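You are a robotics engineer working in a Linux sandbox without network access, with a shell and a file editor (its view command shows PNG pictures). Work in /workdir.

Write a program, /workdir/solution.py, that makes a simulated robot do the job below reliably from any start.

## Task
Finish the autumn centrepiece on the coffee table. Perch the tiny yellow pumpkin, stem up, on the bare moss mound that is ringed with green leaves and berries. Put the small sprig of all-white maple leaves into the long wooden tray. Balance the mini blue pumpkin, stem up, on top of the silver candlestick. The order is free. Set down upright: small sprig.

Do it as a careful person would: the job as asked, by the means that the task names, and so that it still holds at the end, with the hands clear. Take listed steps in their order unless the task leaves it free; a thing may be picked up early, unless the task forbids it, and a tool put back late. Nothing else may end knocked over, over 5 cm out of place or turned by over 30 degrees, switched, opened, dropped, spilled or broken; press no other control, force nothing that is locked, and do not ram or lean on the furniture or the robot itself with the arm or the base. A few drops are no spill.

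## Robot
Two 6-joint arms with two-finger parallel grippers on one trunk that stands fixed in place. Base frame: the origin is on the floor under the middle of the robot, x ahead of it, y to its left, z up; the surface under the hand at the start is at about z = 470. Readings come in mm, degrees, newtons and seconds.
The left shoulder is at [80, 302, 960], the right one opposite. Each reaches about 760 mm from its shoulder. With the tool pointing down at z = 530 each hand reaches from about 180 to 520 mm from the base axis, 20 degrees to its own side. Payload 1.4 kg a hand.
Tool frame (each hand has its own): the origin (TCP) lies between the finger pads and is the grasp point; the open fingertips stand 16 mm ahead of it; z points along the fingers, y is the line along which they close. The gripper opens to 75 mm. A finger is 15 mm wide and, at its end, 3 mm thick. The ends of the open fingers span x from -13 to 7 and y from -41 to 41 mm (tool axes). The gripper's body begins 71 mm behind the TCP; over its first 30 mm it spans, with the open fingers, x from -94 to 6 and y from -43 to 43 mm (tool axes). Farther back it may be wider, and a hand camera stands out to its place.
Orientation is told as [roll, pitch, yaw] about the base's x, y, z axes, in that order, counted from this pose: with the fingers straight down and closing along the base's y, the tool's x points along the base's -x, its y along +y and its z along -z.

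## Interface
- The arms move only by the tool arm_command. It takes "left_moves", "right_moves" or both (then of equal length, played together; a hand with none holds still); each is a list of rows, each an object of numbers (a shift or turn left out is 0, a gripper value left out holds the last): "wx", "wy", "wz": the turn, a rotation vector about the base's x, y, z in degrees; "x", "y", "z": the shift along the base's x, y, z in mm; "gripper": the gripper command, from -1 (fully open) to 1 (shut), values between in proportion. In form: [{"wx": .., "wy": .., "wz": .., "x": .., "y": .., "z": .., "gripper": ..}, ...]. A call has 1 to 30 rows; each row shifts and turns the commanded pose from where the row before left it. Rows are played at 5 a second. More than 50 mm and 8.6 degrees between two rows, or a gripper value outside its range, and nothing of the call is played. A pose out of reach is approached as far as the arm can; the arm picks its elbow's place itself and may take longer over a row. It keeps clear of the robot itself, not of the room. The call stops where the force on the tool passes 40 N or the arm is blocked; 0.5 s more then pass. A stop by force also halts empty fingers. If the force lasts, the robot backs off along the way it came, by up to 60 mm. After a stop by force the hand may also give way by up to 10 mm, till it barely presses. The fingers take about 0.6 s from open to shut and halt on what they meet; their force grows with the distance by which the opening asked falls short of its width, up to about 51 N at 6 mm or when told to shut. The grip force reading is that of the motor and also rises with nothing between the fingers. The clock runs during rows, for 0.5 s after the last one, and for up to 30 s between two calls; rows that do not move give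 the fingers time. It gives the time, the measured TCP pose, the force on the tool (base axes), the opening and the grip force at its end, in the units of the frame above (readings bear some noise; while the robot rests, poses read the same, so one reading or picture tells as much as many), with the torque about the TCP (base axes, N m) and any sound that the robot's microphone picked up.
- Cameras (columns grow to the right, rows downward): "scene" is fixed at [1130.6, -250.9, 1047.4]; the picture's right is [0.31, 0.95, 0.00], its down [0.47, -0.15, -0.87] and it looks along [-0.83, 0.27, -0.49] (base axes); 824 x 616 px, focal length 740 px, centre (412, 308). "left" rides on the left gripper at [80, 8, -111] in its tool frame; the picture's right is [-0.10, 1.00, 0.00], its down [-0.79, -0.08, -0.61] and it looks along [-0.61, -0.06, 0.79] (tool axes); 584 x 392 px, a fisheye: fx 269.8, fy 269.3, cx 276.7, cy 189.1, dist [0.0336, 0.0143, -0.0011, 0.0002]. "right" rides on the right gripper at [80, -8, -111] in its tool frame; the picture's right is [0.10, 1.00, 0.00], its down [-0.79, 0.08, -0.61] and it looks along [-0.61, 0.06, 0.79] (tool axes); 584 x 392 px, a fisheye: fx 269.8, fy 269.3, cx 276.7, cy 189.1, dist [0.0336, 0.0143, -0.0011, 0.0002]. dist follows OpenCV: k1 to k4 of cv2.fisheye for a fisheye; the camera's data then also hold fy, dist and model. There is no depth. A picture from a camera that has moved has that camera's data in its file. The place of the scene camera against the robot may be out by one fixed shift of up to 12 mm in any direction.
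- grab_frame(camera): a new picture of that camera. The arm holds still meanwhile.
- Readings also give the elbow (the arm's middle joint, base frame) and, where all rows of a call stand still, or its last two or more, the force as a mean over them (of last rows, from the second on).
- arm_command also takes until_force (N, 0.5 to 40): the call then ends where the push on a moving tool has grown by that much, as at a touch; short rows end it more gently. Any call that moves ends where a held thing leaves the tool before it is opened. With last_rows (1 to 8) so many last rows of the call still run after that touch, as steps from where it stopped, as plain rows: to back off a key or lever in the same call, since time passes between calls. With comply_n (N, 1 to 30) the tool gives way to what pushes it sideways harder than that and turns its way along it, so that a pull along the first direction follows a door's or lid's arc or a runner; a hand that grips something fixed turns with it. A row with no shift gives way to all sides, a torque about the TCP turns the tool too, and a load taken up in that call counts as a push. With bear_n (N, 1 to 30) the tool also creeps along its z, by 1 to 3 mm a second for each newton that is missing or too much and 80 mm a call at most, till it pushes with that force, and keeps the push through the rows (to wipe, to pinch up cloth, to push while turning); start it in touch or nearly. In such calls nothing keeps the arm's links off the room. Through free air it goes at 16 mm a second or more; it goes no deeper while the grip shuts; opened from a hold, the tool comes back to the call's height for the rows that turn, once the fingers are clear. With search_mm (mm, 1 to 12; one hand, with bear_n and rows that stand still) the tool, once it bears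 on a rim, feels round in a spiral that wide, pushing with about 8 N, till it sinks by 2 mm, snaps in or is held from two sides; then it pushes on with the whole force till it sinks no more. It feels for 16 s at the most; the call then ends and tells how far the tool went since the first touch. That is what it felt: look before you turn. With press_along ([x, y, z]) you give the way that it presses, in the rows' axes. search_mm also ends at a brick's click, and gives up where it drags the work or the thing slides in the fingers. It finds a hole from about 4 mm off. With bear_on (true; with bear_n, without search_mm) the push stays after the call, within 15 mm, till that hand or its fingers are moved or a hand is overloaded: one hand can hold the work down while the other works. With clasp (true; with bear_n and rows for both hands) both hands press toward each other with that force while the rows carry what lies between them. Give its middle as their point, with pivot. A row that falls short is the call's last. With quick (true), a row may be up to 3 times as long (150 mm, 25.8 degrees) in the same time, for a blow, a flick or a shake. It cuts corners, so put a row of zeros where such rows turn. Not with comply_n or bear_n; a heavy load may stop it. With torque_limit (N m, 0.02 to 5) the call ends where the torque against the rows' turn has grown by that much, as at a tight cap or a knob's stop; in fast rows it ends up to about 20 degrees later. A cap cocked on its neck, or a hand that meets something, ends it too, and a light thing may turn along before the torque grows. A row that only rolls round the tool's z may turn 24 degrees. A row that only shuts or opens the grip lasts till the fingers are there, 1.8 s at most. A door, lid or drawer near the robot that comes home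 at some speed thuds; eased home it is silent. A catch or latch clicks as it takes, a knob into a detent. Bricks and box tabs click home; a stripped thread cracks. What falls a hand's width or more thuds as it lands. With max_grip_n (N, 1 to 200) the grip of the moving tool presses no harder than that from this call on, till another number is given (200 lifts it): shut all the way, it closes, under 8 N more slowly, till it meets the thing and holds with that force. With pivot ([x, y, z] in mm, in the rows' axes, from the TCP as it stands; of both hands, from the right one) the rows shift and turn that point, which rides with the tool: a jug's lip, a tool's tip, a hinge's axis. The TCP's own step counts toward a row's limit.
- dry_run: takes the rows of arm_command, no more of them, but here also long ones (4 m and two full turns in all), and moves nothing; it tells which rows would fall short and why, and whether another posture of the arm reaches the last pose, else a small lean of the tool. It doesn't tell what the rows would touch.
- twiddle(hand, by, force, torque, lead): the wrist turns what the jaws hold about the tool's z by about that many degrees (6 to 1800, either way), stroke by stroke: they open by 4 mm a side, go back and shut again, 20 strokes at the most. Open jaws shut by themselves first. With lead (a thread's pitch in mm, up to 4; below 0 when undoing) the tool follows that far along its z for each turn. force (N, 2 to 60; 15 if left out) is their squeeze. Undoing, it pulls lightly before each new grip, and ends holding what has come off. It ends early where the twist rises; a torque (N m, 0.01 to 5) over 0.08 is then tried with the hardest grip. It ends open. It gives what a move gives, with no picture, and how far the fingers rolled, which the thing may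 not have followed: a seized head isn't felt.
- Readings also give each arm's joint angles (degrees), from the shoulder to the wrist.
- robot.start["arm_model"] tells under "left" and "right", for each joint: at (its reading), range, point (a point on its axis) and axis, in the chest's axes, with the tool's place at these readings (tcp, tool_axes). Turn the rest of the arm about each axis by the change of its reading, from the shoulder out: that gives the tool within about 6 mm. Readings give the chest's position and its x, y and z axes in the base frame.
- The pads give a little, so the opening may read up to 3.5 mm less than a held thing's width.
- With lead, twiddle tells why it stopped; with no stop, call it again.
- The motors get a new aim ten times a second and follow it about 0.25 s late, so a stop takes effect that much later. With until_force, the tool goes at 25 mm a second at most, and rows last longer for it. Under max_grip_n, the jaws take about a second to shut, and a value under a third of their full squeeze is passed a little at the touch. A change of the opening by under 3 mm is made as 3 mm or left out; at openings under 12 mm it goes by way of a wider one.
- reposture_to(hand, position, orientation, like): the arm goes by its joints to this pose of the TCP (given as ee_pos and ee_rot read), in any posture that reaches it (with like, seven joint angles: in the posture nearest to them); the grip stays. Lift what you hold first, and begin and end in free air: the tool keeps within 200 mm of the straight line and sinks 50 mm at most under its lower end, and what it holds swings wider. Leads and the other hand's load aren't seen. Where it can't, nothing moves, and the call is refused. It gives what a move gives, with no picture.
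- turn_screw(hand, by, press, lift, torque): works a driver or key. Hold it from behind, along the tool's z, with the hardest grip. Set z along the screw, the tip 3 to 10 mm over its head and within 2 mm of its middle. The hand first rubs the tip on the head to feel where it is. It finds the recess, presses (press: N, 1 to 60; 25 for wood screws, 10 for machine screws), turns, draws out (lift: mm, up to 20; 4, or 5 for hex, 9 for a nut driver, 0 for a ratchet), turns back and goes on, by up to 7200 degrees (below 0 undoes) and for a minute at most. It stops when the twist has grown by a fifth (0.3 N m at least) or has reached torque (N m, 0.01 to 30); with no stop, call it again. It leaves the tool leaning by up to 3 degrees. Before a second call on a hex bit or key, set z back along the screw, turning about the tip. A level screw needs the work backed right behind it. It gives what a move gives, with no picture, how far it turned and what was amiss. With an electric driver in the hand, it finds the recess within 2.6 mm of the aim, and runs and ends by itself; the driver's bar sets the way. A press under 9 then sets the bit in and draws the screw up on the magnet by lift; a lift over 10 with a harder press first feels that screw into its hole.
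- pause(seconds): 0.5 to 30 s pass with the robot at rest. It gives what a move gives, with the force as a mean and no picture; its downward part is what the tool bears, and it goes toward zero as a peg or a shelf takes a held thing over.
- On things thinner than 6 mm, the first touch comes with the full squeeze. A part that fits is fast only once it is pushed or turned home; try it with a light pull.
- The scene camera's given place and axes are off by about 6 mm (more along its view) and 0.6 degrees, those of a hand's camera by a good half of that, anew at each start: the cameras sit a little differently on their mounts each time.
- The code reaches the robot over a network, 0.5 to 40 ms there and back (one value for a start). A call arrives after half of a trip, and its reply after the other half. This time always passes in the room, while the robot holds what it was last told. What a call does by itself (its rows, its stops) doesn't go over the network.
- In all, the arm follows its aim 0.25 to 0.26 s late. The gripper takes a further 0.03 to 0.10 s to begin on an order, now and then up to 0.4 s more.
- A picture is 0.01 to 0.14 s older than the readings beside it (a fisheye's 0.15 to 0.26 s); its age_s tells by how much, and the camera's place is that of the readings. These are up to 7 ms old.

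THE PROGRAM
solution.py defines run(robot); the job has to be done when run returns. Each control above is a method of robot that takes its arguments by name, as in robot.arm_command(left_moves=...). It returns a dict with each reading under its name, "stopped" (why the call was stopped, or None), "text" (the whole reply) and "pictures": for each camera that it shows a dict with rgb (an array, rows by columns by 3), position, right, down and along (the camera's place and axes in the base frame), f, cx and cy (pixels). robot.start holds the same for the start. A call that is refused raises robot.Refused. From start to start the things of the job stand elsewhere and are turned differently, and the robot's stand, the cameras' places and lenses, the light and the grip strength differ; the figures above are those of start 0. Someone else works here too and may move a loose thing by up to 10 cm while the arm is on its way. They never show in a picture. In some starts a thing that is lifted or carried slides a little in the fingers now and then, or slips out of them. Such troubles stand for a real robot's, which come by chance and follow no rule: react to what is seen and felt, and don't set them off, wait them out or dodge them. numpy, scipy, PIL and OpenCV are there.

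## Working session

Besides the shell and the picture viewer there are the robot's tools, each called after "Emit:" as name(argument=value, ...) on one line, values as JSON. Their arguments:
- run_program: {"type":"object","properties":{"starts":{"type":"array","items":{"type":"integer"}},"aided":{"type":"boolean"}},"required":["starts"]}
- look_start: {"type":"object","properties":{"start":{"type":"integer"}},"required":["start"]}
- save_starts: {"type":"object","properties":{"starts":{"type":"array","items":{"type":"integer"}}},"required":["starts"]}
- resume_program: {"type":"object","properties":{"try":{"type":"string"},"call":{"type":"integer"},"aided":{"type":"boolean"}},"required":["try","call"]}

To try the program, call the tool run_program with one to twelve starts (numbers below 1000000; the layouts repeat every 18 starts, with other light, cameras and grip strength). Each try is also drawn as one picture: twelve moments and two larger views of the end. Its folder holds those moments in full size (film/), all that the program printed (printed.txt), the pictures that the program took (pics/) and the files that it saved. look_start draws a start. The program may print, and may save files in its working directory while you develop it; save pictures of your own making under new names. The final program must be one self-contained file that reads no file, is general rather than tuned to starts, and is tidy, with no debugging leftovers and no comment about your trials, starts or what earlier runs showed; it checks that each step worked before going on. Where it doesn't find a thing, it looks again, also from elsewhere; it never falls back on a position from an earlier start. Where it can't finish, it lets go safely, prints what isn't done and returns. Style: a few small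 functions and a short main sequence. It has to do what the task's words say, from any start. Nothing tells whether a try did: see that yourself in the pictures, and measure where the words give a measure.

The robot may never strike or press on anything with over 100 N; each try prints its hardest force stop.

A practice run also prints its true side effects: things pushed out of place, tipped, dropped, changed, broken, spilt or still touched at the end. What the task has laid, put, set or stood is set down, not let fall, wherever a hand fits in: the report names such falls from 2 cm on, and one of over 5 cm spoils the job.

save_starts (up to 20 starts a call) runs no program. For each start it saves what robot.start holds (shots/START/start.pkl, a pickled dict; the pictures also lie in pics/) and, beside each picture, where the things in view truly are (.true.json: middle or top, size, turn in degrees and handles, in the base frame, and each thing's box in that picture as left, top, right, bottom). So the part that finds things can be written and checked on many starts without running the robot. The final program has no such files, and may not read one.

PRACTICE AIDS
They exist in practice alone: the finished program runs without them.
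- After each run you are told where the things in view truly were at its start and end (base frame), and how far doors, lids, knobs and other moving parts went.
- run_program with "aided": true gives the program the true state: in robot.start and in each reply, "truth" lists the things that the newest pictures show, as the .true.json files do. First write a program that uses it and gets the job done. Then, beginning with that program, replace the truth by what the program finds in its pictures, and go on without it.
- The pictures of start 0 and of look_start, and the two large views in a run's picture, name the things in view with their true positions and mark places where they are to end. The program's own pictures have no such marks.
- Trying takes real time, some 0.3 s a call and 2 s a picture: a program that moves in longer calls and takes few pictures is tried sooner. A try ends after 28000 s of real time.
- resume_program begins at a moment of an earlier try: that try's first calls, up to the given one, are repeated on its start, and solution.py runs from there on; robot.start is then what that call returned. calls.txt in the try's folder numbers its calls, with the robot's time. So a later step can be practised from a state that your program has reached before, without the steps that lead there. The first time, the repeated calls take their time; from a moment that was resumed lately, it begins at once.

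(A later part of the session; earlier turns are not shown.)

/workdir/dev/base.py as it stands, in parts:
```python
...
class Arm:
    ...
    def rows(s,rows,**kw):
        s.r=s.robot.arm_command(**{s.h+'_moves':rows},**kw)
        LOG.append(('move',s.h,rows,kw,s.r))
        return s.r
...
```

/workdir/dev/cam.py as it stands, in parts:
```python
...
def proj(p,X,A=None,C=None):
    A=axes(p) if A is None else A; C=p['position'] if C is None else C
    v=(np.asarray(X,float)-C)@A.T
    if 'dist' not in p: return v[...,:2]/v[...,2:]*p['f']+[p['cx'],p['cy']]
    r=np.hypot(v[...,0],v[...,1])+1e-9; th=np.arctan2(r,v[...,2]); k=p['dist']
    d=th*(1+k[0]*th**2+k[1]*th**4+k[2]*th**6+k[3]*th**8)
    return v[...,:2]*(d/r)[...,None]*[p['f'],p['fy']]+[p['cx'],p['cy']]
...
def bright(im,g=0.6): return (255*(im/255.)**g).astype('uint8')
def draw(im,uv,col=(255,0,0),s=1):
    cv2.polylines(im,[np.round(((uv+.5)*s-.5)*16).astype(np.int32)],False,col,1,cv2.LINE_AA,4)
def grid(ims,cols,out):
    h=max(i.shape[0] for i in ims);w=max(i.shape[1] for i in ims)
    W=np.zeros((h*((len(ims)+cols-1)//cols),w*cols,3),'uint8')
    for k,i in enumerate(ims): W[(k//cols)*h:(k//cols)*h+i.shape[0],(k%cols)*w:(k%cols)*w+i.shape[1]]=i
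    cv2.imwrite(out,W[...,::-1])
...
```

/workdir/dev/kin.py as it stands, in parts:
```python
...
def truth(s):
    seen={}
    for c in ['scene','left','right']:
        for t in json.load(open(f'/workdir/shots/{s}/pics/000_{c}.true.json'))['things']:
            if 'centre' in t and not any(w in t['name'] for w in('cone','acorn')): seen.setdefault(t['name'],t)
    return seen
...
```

```bash
cd /workdir; mkdir -p src; cat > src/a_geometry.py <<'E'
"""Finish the autumn centrepiece: white sprig into the tray, yellow pumpkin onto the
moss mound, blue pumpkin onto the candlestick.

The hand cameras are first calibrated on the fingers and the tray. Each thing is then
found by its colour, measured by its outline, carried on a route that is checked
against everything seen, and set down under the camera's eye.
Lengths are in mm, angles in degrees, poses are 4 x 4 matrices in the base frame.
"""
from itertools import product

import cv2
import numpy as np
from scipy.ndimage import map_coordinates
from scipy.spatial import cKDTree
from scipy.spatial.transform import Rotation


class Trouble(Exception):
    """A step did not work out."""


# ---------------------------------------------------------------- geometry

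X, Y, Z = np.eye(3)
TOOL_DOWN = np.diag([-1.0, 1.0, -1.0, 1.0])


def unit(v):
    return v / (np.linalg.norm(v, axis=-1, keepdims=True) + 1e-9)


def frame(origin=(0, 0, 0), axes=np.eye(3)):
    pose = np.eye(4)
    pose[:3, :3], pose[:3, 3] = axes, origin
    return pose


def turn(rotation_vector):
    return frame(axes=cv2.Rodrigues(np.radians(np.asarray(rotation_vector, float)))[0])


def carried(pose, points):
    return np.asarray(points) @ pose[:3, :3].T + pose[:3, 3]


def nudged(pose, change):
    """The pose shifted by change[:3] and turned about its origin by change[3:]."""
    return frame(pose[:3, 3] + change[:3], turn(change[3:])[:3, :3] @ pose[:3, :3])


def change_between(start, end):
    rotation = Rotation.from_matrix(end[:3, :3] @ start[:3, :3].T)
    return np.r_[end[:3, 3] - start[:3, 3], rotation.as_rotvec(degrees=True)]


def distance(start, end):
    return np.linalg.norm(end[:3, 3] - start[:3, 3])


def line(start, end, step):
    """Poses along the straight way from start to end, without the start."""
    change = change_between(start, end)
    count = int(max(distance(start, end) / step, np.linalg.norm(change[3:]) / 7)) + 1
    return [nudged(start, change * (k + 1) / count) for k in range(count)]


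def leaning(yaw, tilt):
    """Tool axes that face the way of yaw, the fingers swung forward by tilt."""
    return turn(yaw * Z) @ turn(-tilt * Y) @ TOOL_DOWN


def ring(radius, height, count=12):
    angle = np.arange(count) * 2 * np.pi / count
    return np.c_[radius * np.cos(angle), radius * np.sin(angle), np.full(count, height)]


def lathe(profile, count=12):
    return np.vstack([ring(radius, height, count) for radius, height in profile])


def lattice(*ranges):
    return np.stack(np.meshgrid(*ranges, indexing="ij"), -1).reshape(-1, len(ranges))


def silhouette(points, eye, count=40):
    """Points on the outline of a convex body as seen from eye, and the way outward."""
    ahead = unit(points.mean(0) - eye)
    side = unit(np.cross(ahead, [0.6, 0.8, 0.0]))
    outward = ring(1, 0, count) @ np.array([side, np.cross(ahead, side), ahead])
    rays = (points - eye) / ((points - eye) @ ahead)[:, None]
    return points[np.argmax(rays @ outward.T, axis=0)], outward


def straight_edge(start, end, outward, count):
    points = np.linspace(start, end, 2 * count + 1)[1::2]
    return points, np.tile(unit(np.asarray(outward, float)), (count, 1)), unit(points[1] - points[0])


E
cat > src/b_arm.py <<'E'
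# ---------------------------------------------------------------- arms

UPPER_ARM, FOREARM, FOREARM_KINK, WRIST_LINK = 264.0, 252.2, 13.76, 74.0
WRIST_TO_TCP = np.array([44.0, 0.0, 166.3])
FULL_OPENING = 75.0


class Arm:
    """One arm. Its poses are true ones: the readings with the joint errors taken out."""

    def __init__(self, robot, side):
        self.robot, self.side, self.reading = robot, side, robot.start
        self.sign = 1 if side == "left" else -1
        self.base = np.array([60.0, 300.0 * self.sign, robot.start["chest position"][2]])
        self.joint_errors = np.zeros(6)
        ahead = unit(np.array([-0.609, -0.060 * self.sign, 0.791]))
        right = unit(np.array([-0.097 * self.sign, 0.995, 0.0]))
        axes = np.array([right, np.cross(ahead, right), ahead]).T
        self.mount = frame([80.5, 7.8 * self.sign, -110.8], axes)
        self.mount_error = np.zeros(3)
        self.load = None

    def angles(self, pose):
        """Joint angles for a tool pose; out of reach, the elbow is straight."""
        cross = pose[:3, 3] - pose[:3, :3] @ WRIST_TO_TCP - self.base
        swing = np.degrees(np.arctan2(cross[1], cross[0]))
        tool = turn(-swing * Z)[:3, :3] @ pose[:3, :3]
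        tilt = np.arctan2(tool[0, 2], -tool[2, 2])
        out = np.hypot(cross[0], cross[1]) - 20 - WRIST_LINK * np.sin(tilt)
        up = cross[2] + WRIST_LINK * np.cos(tilt)
        cosine = (out ** 2 + up ** 2 - UPPER_ARM ** 2 - FOREARM ** 2) / (2 * UPPER_ARM * FOREARM)
        elbow = np.arccos(np.clip(cosine, -1, 1))
        shoulder = np.arctan2(out, up) - np.arctan2(FOREARM * np.sin(elbow), UPPER_ARM + FOREARM * np.cos(elbow))
        front = np.array([np.cos(tilt), 0, np.sin(tilt)]) @ tool
        pitch = np.pi - tilt - shoulder - elbow - np.radians(FOREARM_KINK)
        return np.r_[swing, np.degrees([shoulder, elbow, pitch, np.arcsin(tool[1, 2]), np.arctan2(front[1], -front[0])])]

    def linkage(self, angles):
        """Tool pose for joint angles, with a point on each joint's axis and the axes."""
        axes = [Z, Y, Y, Y, -X, -Z]
        links = [20 * X, UPPER_ARM * Z, FOREARM * Z, WRIST_LINK * Z, 0 * Z, WRIST_TO_TCP]
        pose, points, ways = frame(self.base), [], []
        for axis, angle, link in zip(axes, angles + [0, 0, 0, FOREARM_KINK, 0, 0], links):
            points.append(pose[:3, 3])
            ways.append(pose[:3, :3] @ axis)
            pose = pose @ turn(angle * axis) @ frame(link)
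        return pose, np.array(points), np.array(ways)

    def jacobian(self, pose):
        _, points, axes = self.linkage(self.angles(pose))
        return np.c_[np.radians(np.cross(axes, pose[:3, 3] - points)), axes].T

    def corrected(self, pose, sense=1):
        return nudged(pose, sense * self.jacobian(pose) @ self.joint_errors)

    @property
    def pose(self):
        axes = Rotation.from_euler("xyz", self.reading[self.side + "_ee_rot"], degrees=True).as_matrix()
        return self.corrected(frame(self.reading[self.side + "_ee_pos"], axes) @ TOOL_DOWN)

    @property
    def opening(self):
        return self.reading[self.side + "_width"]

    def command(self, rows, **options):
        for first in range(0, len(rows), 30):
            self.reading = self.robot.arm_command(**{self.side + "_moves": rows[first:first + 30]}, **options)
            if self.reading["stopped"]:
                raise Trouble(f"the {self.side} arm was stopped: {self.reading['stopped']}")

    def follow(self, poses):
        """Go through the poses, one a row, and come to rest."""
        read = [self.corrected(pose, -1) for pose in [self.pose, *poses]]
        changes = [change_between(a, b) for a, b in zip(read, read[1:])]
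        self.command([dict(zip(("x", "y", "z", "wx", "wy", "wz"), c.tolist())) for c in changes] + [{}])

    def move(self, target, step=15, within=np.inf):
        """Go straight to the target, then work off what the joints' friction leaves."""
        for _ in range(10):
            self.follow(line(self.pose, target, step))
            if distance(self.pose, target) < within:
                break

    def grip(self, opening):
        self.command([{"gripper": 1 - 2 * opening / FULL_OPENING}, {}])

    def look(self):
        return View(self, self.robot.grab_frame(camera=self.side)["pictures"][self.side])


E
cat > src/c_view.py <<'E'
# ---------------------------------------------------------------- pictures

# log(green / red), log(green / blue) and log(brightness), all against the grey gripper
COLOURS = {
    "table": (-0.27, -0.02, -0.9), "sheen": (-0.14, -0.06, -0.2), "wood": (-0.10, 0.16, 0.2),
    "cone": (-0.26, 0.21, -0.3), "moss": (0.01, 0.28, 0.2), "pale": (-0.03, 0.02, 0.6),
    "green": (0.13, 0.11, 0.8), "blue": (0.38, -0.15, 0.2), "yellow": (-0.11, 0.55, 0.9),
}
FINGER = np.array([[7, 0, 16], [0, 0, 16], [7, 3, 16], [7, 0, -65], [7, 25, -65], [-60, 0, -65], [-60, 25, -65]])
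PALM = lattice([-94, 8], np.linspace(-65, 65, 5), [-125, -62])


def sample(image, pixels):
    return map_coordinates(image, [pixels[..., 1], pixels[..., 0]], order=1, mode="nearest")


class View:
    """A picture of a hand camera: where it was taken, its colours and what the hand hides."""

    def __init__(self, arm, picture):
        self.arm, self.lens = arm, picture
        axes = np.array([picture["right"], picture["down"], picture["along"]]).T
        self.read_pose = frame(picture["position"], axes) @ np.linalg.inv(arm.mount)
        self.jacobian = arm.jacobian(self.read_pose)
        rgb = picture["rgb"].astype(np.float32)
        grey = np.median(np.vstack([rgb[335:365, 230:340].reshape(-1, 3), rgb[300:320, 190:370].reshape(-1, 3)]), 0)
        self.rgb = cv2.GaussianBlur(rgb, (0, 0), 0.8) / grey
        self.colours = self.classify(rgb * grey.mean() / grey, grey.mean())
        self.free = self.unhidden()

    @staticmethod
    def classify(rgb, grey):
        """For each named colour, a map of how likely each pixel is to be of it."""
        red, green, blue = cv2.split(np.log(cv2.GaussianBlur(rgb, (0, 0), 1.5) + 6))
        shade = np.dstack([green - red, green - blue, green - np.log(grey + 6)])
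        misfit = np.array([np.square((shade - c) / [0.05, 0.05, 0.6]).sum(2) for c in COLOURS.values()], np.float32)
        likeness = np.exp((misfit.min(0) - misfit) / 2)
        return dict(zip(COLOURS, likeness / likeness.sum(0)))

    def unhidden(self):
        free = np.zeros(self.rgb.shape[:2], np.uint8)
        cv2.circle(free, (round(self.lens["cx"]), round(self.lens["cy"])), 295, 1, -1)
        parts = [PALM] + [(FINGER + Y * self.arm.opening / 2) * [1, side, 1] for side in (1, -1)]
        if self.arm.load:
            parts += self.arm.load.parts_in_hand()
        for part in parts:
            pixels = self.project(carried(self.hand, part))
            cv2.fillConvexPoly(free, cv2.convexHull(np.int32(pixels)), 0)
        return cv2.erode(free, np.ones((9, 9)), borderValue=0)

    @property
    def hand(self):
        return nudged(self.read_pose, self.jacobian @ self.arm.joint_errors)

    @property
    def camera(self):
        return self.hand @ frame(self.arm.mount_error) @ self.arm.mount

    def project(self, points):
        camera, lens = self.camera, self.lens
        ray = (points - camera[:3, 3]) @ camera[:3, :3]
        off_axis = np.hypot(ray[..., 0], ray[..., 1]) + 1e-9
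        angle = np.arctan2(off_axis, ray[..., 2])
        scale = angle * np.polyval([*lens["dist"][::-1], 1], angle ** 2) / off_axis
        return ray[..., :2] * scale[..., None] * [lens["f"], lens["fy"]] + [lens["cx"], lens["cy"]]

    def value(self, image, pixels):
        column, row = np.moveaxis(np.clip(pixels + 0.5, 0, np.array(image.shape[::-1]) - 1).astype(int), -1, 0)
        return image[row, column]


def colour_share(views, colours, points):
    """How much of the given colours the views show at each group of points (groups, points, 3)."""
    shown, seen = 0.0, 0.0
    for view in views:
        pixels = view.project(points)
        free = view.value(view.free, pixels)
        shown += (view.value(sum(view.colours[c] for c in colours), pixels) * free).mean(-1)
        seen += free.mean(-1)
    return shown / (seen + 0.1)


def edge_shifts(image, pixels, normals, reach):
    """How far along its normal each pixel has an edge, and how strong that is.

    A one-channel image has to fall outward there; in a colour image any step counts.
    """
    steps = np.arange(-reach - 1.5, reach + 1.6, 0.5)
    spots = pixels[:, None] + steps[:, None] * normals[:, None]
    sideways = (normals[:, ::-1] * [1.5, -1.5])[:, None]
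    profiles = np.array([sum(sample(channel, spots + k * sideways) for k in (-1, 0, 1)) / 3
                         for channel in cv2.split(image)])
    drops = profiles[..., :-6] - profiles[..., 6:]
    strength = drops[0] if len(drops) == 1 else np.linalg.norm(drops, axis=0)
    shifts = steps[3:-3]
    best = np.argmax(strength * np.exp(-0.5 * (shifts / (1.2 * reach)) ** 2), axis=1)
    return shifts[best], np.maximum(strength[np.arange(len(best)), best], 0)


def fit(outlines, start, spread, reaches):
    """Adjust parameters until a model's outlines lie on the edges in the pictures.

    outlines(x) lists (image, mask, pixels, normals). Returns the parameters and the share
    of the visible outline that found its edge.
    """
    start, spread = np.asarray(start, float), np.asarray(spread, float)
    x = start.copy()
    for reach in reaches:
        parts = outlines(x)
        pixels, normals = (np.vstack([part[k] for part in parts]) for k in (2, 3))
        seen = np.concatenate([sample(mask, p) for _, mask, p, _ in parts]) > 0
        shifts, strength = np.hstack([edge_shifts(image, p, n, reach) for image, _, p, n in parts])
        if seen.sum() < 8:
            return start, 0.0
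        trust = seen * np.minimum(strength / (np.median(strength[seen]) + 1e-6), 1)
        slopes = np.array([((np.vstack([part[2] for part in outlines(x + step)]) - pixels) * normals).sum(1) / 0.05
                           for step in np.diag(spread * 0.05)]).T
        step = np.zeros(len(x))
        for _ in range(8):
            weighted = slopes.T * trust / (1 + ((shifts - slopes @ step) / (0.25 * reach)) ** 2)
            step = np.linalg.solve(weighted @ slopes + np.eye(len(x)), weighted @ shifts + (start - x) / spread)
        x = x + step * spread
    return x, np.mean(abs(shifts - slopes @ step)[seen] < 1.5)


def traced(view, image, points, outward, mask=None):
    """One entry for fit: an outline in space as it lies in a view."""
    pixels = view.project(points)
    ahead = unit(points - view.camera[:3, 3])
    along = view.project(points + np.cross(ahead, outward)) - pixels
    return image, view.free if mask is None else mask, pixels, unit(along[:, ::-1] * [1, -1])


def traced_edge(view, image, start, end, outward, count, mask=None):
    """The same for a straight edge; outward tells roughly which side is outside."""
    points = np.linspace(start, end, 2 * count + 1)[1::2]
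    across = unit(np.cross(points - view.camera[:3, 3], end - start))
    return traced(view, image, points, across * np.sign(across @ outward)[:, None], mask)


E
python3 - <<'E'
s=open('/workdir/src/a_geometry.py').read()
i=s.index('def straight_edge');open('/workdir/src/a_geometry.py','w').write(s[:i])
E
cat > src/d_calib.py <<'E'
# ---------------------------------------------------------------- calibration

TRAY_HALF, TRAY_RIM, TRAY_FLOOR = np.array([105.0, 350.0, 0.0]), 45.0, 8.0
FINGER_EDGES = [((1.0, 37.5, 13.5), (-35.0, 37.5, -29.0), (0, -1, 0)),
                ((7.0, 40.0, 11.0), (7.0, 45.0, -16.0), (0, 1, 0)),
                ((7.0, 45.0, -16.0), (7.0, 59.0, -50.0), (0, 1, 0))]


def calibrate_mount(arm, views):
    """Find how the camera sits on the hand from the open fingers, the grey shapes in all views."""
    stack = np.array([view.rgb for view in views])
    fingers = -(abs(np.diff(stack, axis=3)).sum(3).mean(0) + 0.5 * stack[..., 1].std(0))
    view, everywhere = views[0], np.ones(fingers.shape)

    def outlines(shift):
        arm.mount_error, hand = shift, view.hand
        return [traced_edge(view, fingers, *carried(hand, np.array([a, b]) * mirror), hand[:3, :3] @ (mirror * out),
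                            12, everywhere)
                for a, b, out in FINGER_EDGES for mirror in (np.ones(3), np.array([1, -1, 1]))]

    arm.mount_error, match = fit(outlines, np.zeros(3), [3, 3, 3], (16, 12, 8, 5, 3, 3))
    return match


def tray_pose(x):
    return frame(x[:3]) @ turn(x[3] * Z)


def find_tray(views, table_height):
    """Rough place of the tray (x, y, z, yaw): a wood-coloured oblong with no wood round it."""
    border = np.vstack([lattice([-1, 1], np.linspace(-1, 1, 9), [0]), lattice([-0.5, 0, 0.5], [-1, 1], [0])])
    places = lattice(np.arange(350, 800, 12), np.arange(-400, 400, 12), [table_height])
    best = (0, None)
    for yaw in range(-20, 21, 5):
        inner, outer = (places[:, None] + carried(turn(yaw * Z), border * (TRAY_HALF + margin) + 25 * Z)
                        for margin in (-22, 28))
        score = colour_share(views, ["wood", "cone"], inner) - colour_share(views, ["wood", "cone"], outer)
        if score.max() > best[0]:
            best = (score.max(), np.r_[places[score.argmax()], yaw])
    return best[1] if best[0] > 0.3 else None


def tray_outline(view, image, tray):
    """The tray's outline: the foot of the walls that face the camera, the top of the others."""
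    eye = carried(np.linalg.inv(tray), view.camera[:3, 3])
    parts = []
    for out, along, count in [(X, Y, 36), (-X, Y, 36), (Y, X, 12), (-Y, X, 12)]:
        facing = (eye - out * TRAY_HALF) @ out > 0
        middle = out * TRAY_HALF + (0 if facing else TRAY_RIM) * Z
        ends = carried(tray, [middle - along * TRAY_HALF, middle + along * TRAY_HALF])
        parts.append(traced_edge(view, image, *ends, tray[:3, :3] @ (out + (-Z if facing else Z)), count))
    return parts


def calibrate_joints(arms, views, rough_tray):
    """Fit the tray's place and both arms' joint errors to the tray's outline in all views."""
    def outlines(x):
        for arm, errors in zip(arms, x[4:].reshape(-1, 6)):
            arm.joint_errors = errors
        return [part for view, image in zip(views, images) for part in tray_outline(view, image, tray_pose(x))]

    start, spread = np.r_[rough_tray, np.zeros(12)], [50, 50, 1, 5] + 2 * [0.3, 0.5, 0.5, 1.5, 1.5, 1.5]
    images = [cv2.GaussianBlur(1 - view.colours["table"] - view.colours["sheen"], (0, 0), 3) for view in views]
    rough, _ = fit(outlines, start, spread, (30, 24, 16, 10))
    images = [view.rgb @ np.float32([-0.3, 1.6, -1.0]) for view in views]
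    x, match = fit(outlines, start, spread, (6, 4, 3, 3), rough)
    outlines(x)
    return tray_pose(x), match


E
sed -i 's/^def fit(outlines, start, spread, reaches):/def fit(outlines, start, spread, reaches, guess=None):/; s/^    x = start.copy()/    x = start if guess is None else guess/' src/c_view.py
cat > dev/lib.py <<'E'
import glob,pickle,sys,time
src=''.join(open(f).read() for f in sorted(glob.glob('/workdir/src/*.py')))
open('/workdir/dev/_sol.py','w').write(src)
from _sol import *
import _sol
from cam import bright,draw,grid
np.set_printoptions(precision=1,suppress=True,linewidth=200)
class Fake:
    def __init__(s,start): s.start=start
def dots(im,uv,col=(255,0,0),r=1):
    for u in uv:
        if np.isfinite(u).all() and abs(u).max()<3000: cv2.circle(im,tuple(np.round(u*16).astype(int)),int(r*16),col,-1,cv2.LINE_AA,4)
E
cat > dev/t_cal.py <<'E'
from lib import *
from kin import truth
ims=[]
for s in (1,7,12):
    st=pickle.load(open(f'shots/{s}/start.pkl','rb'));rb=Fake(st);arms=[Arm(rb,'left'),Arm(rb,'right')]
    a=arms[0];assert distance(a.linkage(a.angles(a.pose))[0],a.pose)<.01,a.linkage(a.angles(a.pose))[0]
    L=pickle.load(open(f'runs/003_start{s}/log.pkl','rb'));views=[]
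    for a in arms:
        V=[View(a,st['pictures'][a.side])]+[View(a,l[4]['pictures'][a.side]) for l in L if l[0]=='pic' and l[1]==a.side][:4]
        m=calibrate_mount(a,V);print(a.side,a.mount_error,round(m,2));views+=V
    t=time.time();rough=find_tray([views[0],views[5]],470);t1=time.time()
    tray,m=calibrate_joints(arms,views,rough);T=truth(s)
    print(rough,tray[:3,3],np.array(T['moss mound with leaves and berries']['centre'][:2])+[2,-284],round(m,2),arms[0].joint_errors,arms[1].joint_errors,t1-t,time.time()-t1)
    for v in views[1:2]+views[7:9]:
        im=bright(v.lens['rgb']);im[v.free==0]//=2
        for p in tray_outline(v,None,tray): dots(im,p[2]);dots(im,p[2]+4*p[3],(0,255,0),.5)
        for n,z in(('mini pumpkin',494),('tiny yellow pumpkin',490)): dots(im,v.project(ring(25,z)+[*T[n]['centre'][:2],0]))
        for a,b,o in FINGER_EDGES:
            for m in(1,-1): draw(im,v.project(carried(v.hand,np.linspace(a,b,5)*[1,m,1])),(0,255,255))
        ims.append(im)
grid(ims,3,'pics/m.png')
E
python3 dev/t_cal.py
```

```text
Traceback (most recent call last):
  File "/workdir/dev/t_cal.py", line 6, in <module>
    a=arms[0];assert distance(a.linkage(a.angles(a.pose))[0],a.pose)<.01,a.linkage(a.angles(a.pose))[0]
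                     ^^^^^^^^^^^^^^^^^^^^^^^^^^^^^^^^^^^^^^^^^^^^^^^^^^^
AssertionError: [[ -0.9   0.4  -0.  371.5]
 [  0.4   0.9   0.  241.1]
 [  0.    0.   -1.  795.4]
 [  0.    0.    0.    1. ]]
```

View /workdir/pics/m.png

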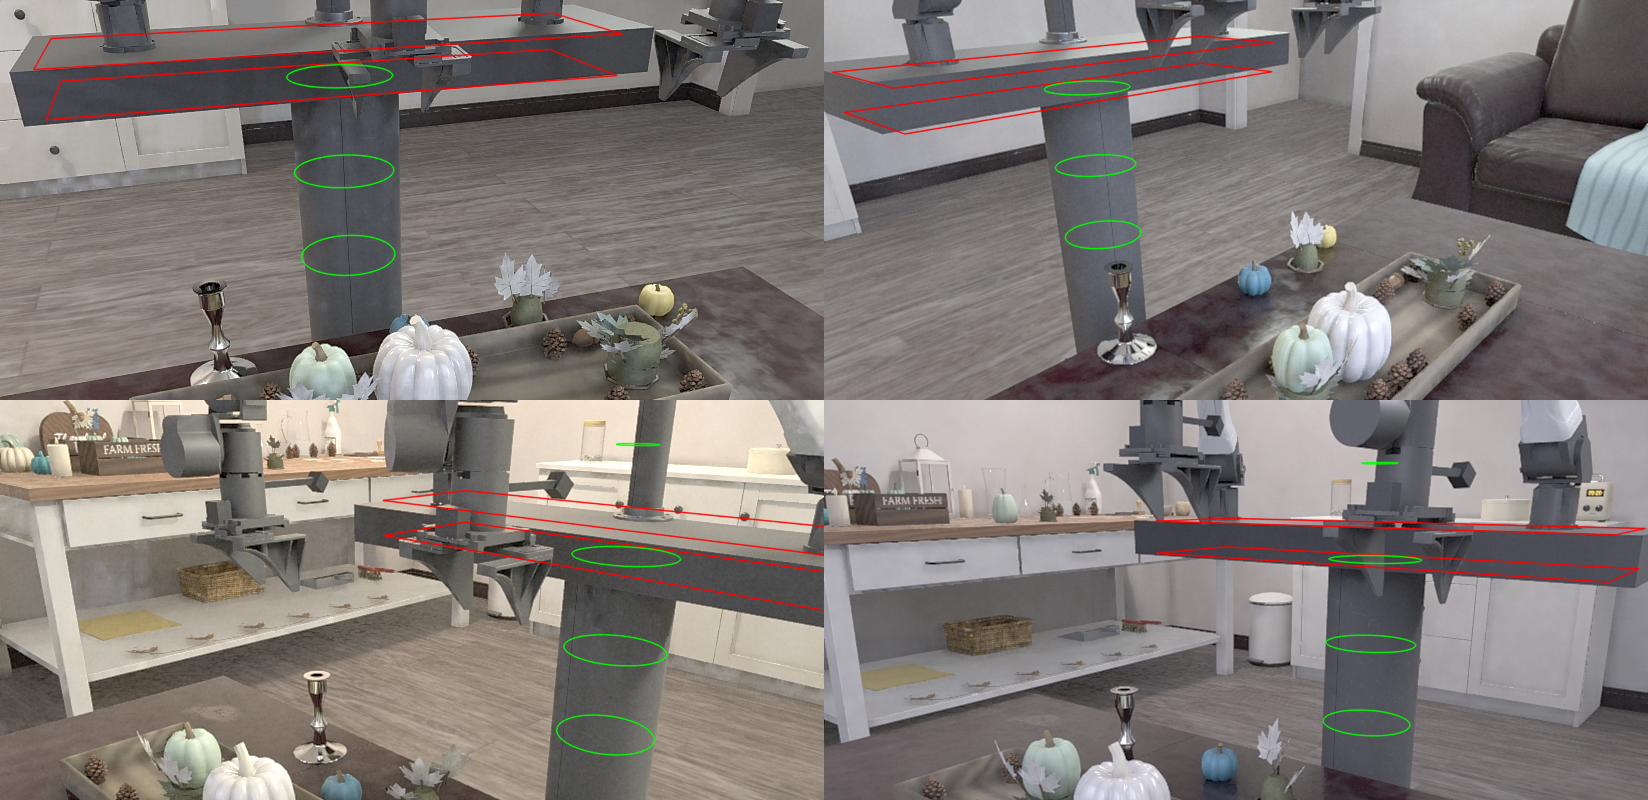

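```bash
cd /workdir; ls; ls src dev runs; wc -l src/*.py; cat src/a_geometry.py src/b_arm.py
```

```text
dev
pics
runs
shots
solution.py
src
start0
dev:
_sol.py
a1.py
a2.py
a3.py
a4.py
a5.py
a6.py
a7.py
a8.py
base.py
cam.py
carve.py
colors.pkl
colors.py
colors2.py
errfit.py
ex1.py
ex2.py
ex3.py
ex4.py
kin.py
lib.py
list.py
mont.py
moundviews.pkl
sprigviews.pkl
t.py
t_cal.py
truepose.py

runs:
002_start1
003_start1
003_start12
003_start7
004_start6
005_start10
007_start10

src:
a_geometry.py
b_arm.py
c_view.py
d_calib.py
   93 src/a_geometry.py
   90 src/b_arm.py
  140 src/c_view.py
   70 src/d_calib.py
  393 total
"""Finish the autumn centrepiece: white sprig into the tray, yellow pumpkin onto the
moss mound, blue pumpkin onto the candlestick.

The hand cameras are first calibrated on the fingers and the tray. Each thing is then
found by its colour, measured by its outline, carried on a route that is checked
against everything seen, and set down under the camera's eye.
Lengths are in mm, angles in degrees, poses are 4 x 4 matrices in the base frame.
"""
from itertools import product

import cv2
import numpy as np
from scipy.ndimage import map_coordinates
from scipy.spatial import cKDTree
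from scipy.spatial.transform import Rotation


class Trouble(Exception):
    """A step did not work out."""


# ---------------------------------------------------------------- geometry

X, Y, Z = np.eye(3)
TOOL_DOWN = np.diag([-1.0, 1.0, -1.0, 1.0])


def unit(v):
    return v / (np.linalg.norm(v, axis=-1, keepdims=True) + 1e-9)


def frame(origin=(0, 0, 0), axes=np.eye(3)):
    pose = np.eye(4)
    pose[:3, :3], pose[:3, 3] = axes, origin
    return pose


def turn(rotation_vector):
    return frame(axes=cv2.Rodrigues(np.radians(np.asarray(rotation_vector, float)))[0])


def carried(pose, points):
    return np.asarray(points) @ pose[:3, :3].T + pose[:3, 3]


def nudged(pose, change):
    """The pose shifted by change[:3] and turned about its origin by change[3:]."""
    return frame(pose[:3, 3] + change[:3], turn(change[3:])[:3, :3] @ pose[:3, :3])


def change_between(start, end):
    rotation = Rotation.from_matrix(end[:3, :3] @ start[:3, :3].T)
    return np.r_[end[:3, 3] - start[:3, 3], rotation.as_rotvec(degrees=True)]


def distance(start, end):
    return np.linalg.norm(end[:3, 3] - start[:3, 3])


def line(start, end, step):
    """Poses along the straight way from start to end, without the start."""
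    change = change_between(start, end)
    count = int(max(distance(start, end) / step, np.linalg.norm(change[3:]) / 7)) + 1
    return [nudged(start, change * (k + 1) / count) for k in range(count)]


def leaning(yaw, tilt):
    """Tool axes that face the way of yaw, the fingers swung forward by tilt."""
    return turn(yaw * Z) @ turn(-tilt * Y) @ TOOL_DOWN


def ring(radius, height, count=12):
    angle = np.arange(count) * 2 * np.pi / count
    return np.c_[radius * np.cos(angle), radius * np.sin(angle), np.full(count, height)]


def lathe(profile, count=12):
    return np.vstack([ring(radius, height, count) for radius, height in profile])


def lattice(*ranges):
    return np.stack(np.meshgrid(*ranges, indexing="ij"), -1).reshape(-1, len(ranges))


def silhouette(points, eye, count=40):
    """Points on the outline of a convex body as seen from eye, and the way outward."""
    ahead = unit(points.mean(0) - eye)
    side = unit(np.cross(ahead, [0.6, 0.8, 0.0]))
    outward = ring(1, 0, count) @ np.array([side, np.cross(ahead, side), ahead])
    rays = (points - eye) / ((points - eye) @ ahead)[:, None]
    return points[np.argmax(rays @ outward.T, axis=0)], outward


# ---------------------------------------------------------------- arms

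UPPER_ARM, FOREARM, FOREARM_KINK, WRIST_LINK = 264.0, 252.2, 13.76, 74.0
WRIST_TO_TCP = np.array([44.0, 0.0, 166.3])
FULL_OPENING = 75.0


class Arm:
    """One arm. Its poses are true ones: the readings with the joint errors taken out."""

    def __init__(self, robot, side):
        self.robot, self.side, self.reading = robot, side, robot.start
        self.sign = 1 if side == "left" else -1
        self.base = np.array([60.0, 300.0 * self.sign, robot.start["chest position"][2]])
        self.joint_errors = np.zeros(6)
        ahead = unit(np.array([-0.609, -0.060 * self.sign, 0.791]))
        right = unit(np.array([-0.097 * self.sign, 0.995, 0.0]))
        axes = np.array([right, np.cross(ahead, right), ahead]).T
        self.mount = frame([80.5, 7.8 * self.sign, -110.8], axes)
        self.mount_error = np.zeros(3)
        self.load = None

    def angles(self, pose):
        """Joint angles for a tool pose; out of reach, the elbow is straight."""
        cross = pose[:3, 3] - pose[:3, :3] @ WRIST_TO_TCP - self.base
        swing = np.degrees(np.arctan2(cross[1], cross[0]))
        tool = turn(-swing * Z)[:3, :3] @ pose[:3, :3]
        tilt = np.arctan2(tool[0, 2], -tool[2, 2])
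        out = np.hypot(cross[0], cross[1]) - 20 - WRIST_LINK * np.sin(tilt)
        up = cross[2] + WRIST_LINK * np.cos(tilt)
        cosine = (out ** 2 + up ** 2 - UPPER_ARM ** 2 - FOREARM ** 2) / (2 * UPPER_ARM * FOREARM)
        elbow = np.arccos(np.clip(cosine, -1, 1))
        shoulder = np.arctan2(out, up) - np.arctan2(FOREARM * np.sin(elbow), UPPER_ARM + FOREARM * np.cos(elbow))
        front = np.array([np.cos(tilt), 0, np.sin(tilt)]) @ tool
        pitch = np.pi - tilt - shoulder - elbow - np.radians(FOREARM_KINK)
        return np.r_[swing, np.degrees([shoulder, elbow, pitch, np.arcsin(tool[1, 2]), np.arctan2(front[1], -front[0])])]

    def linkage(self, angles):
        """Tool pose for joint angles, with a point on each joint's axis and the axes."""
        axes = [Z, Y, Y, Y, -X, -Z]
        links = [20 * X, UPPER_ARM * Z, FOREARM * Z, WRIST_LINK * Z, 0 * Z, WRIST_TO_TCP]
        pose, points, ways = frame(self.base), [], []
        for axis, angle, link in zip(axes, angles + [0, 0, 0, FOREARM_KINK, 0, 0], links):
            points.append(pose[:3, 3])
            ways.append(pose[:3, :3] @ axis)
            pose = pose @ turn(angle * axis) @ frame(link)
        return pose, np.array(points), np.array(ways)

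    def jacobian(self, pose):
        _, points, axes = self.linkage(self.angles(pose))
        return np.c_[np.radians(np.cross(axes, pose[:3, 3] - points)), axes].T

    def corrected(self, pose, sense=1):
        return nudged(pose, sense * self.jacobian(pose) @ self.joint_errors)

    @property
    def pose(self):
        axes = Rotation.from_euler("xyz", self.reading[self.side + "_ee_rot"], degrees=True).as_matrix()
        return self.corrected(frame(self.reading[self.side + "_ee_pos"], axes) @ TOOL_DOWN)

    @property
    def opening(self):
        return self.reading[self.side + "_width"]

    def command(self, rows, **options):
        for first in range(0, len(rows), 30):
            self.reading = self.robot.arm_command(**{self.side + "_moves": rows[first:first + 30]}, **options)
            if self.reading["stopped"]:
                raise Trouble(f"the {self.side} arm was stopped: {self.reading['stopped']}")

    def follow(self, poses):
        """Go through the poses, one a row, and come to rest."""
        read = [self.corrected(pose, -1) for pose in [self.pose, *poses]]
        changes = [change_between(a, b) for a, b in zip(read, read[1:])]
        self.command([dict(zip(("x", "y", "z", "wx", "wy", "wz"), c.tolist())) for c in changes] + [{}])

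    def move(self, target, step=15, within=np.inf):
        """Go straight to the target, then work off what the joints' friction leaves."""
        for _ in range(10):
            self.follow(line(self.pose, target, step))
            if distance(self.pose, target) < within:
                break

    def grip(self, opening):
        self.command([{"gripper": 1 - 2 * opening / FULL_OPENING}, {}])

    def look(self):
        return View(self, self.robot.grab_frame(camera=self.side)["pictures"][self.side])
```

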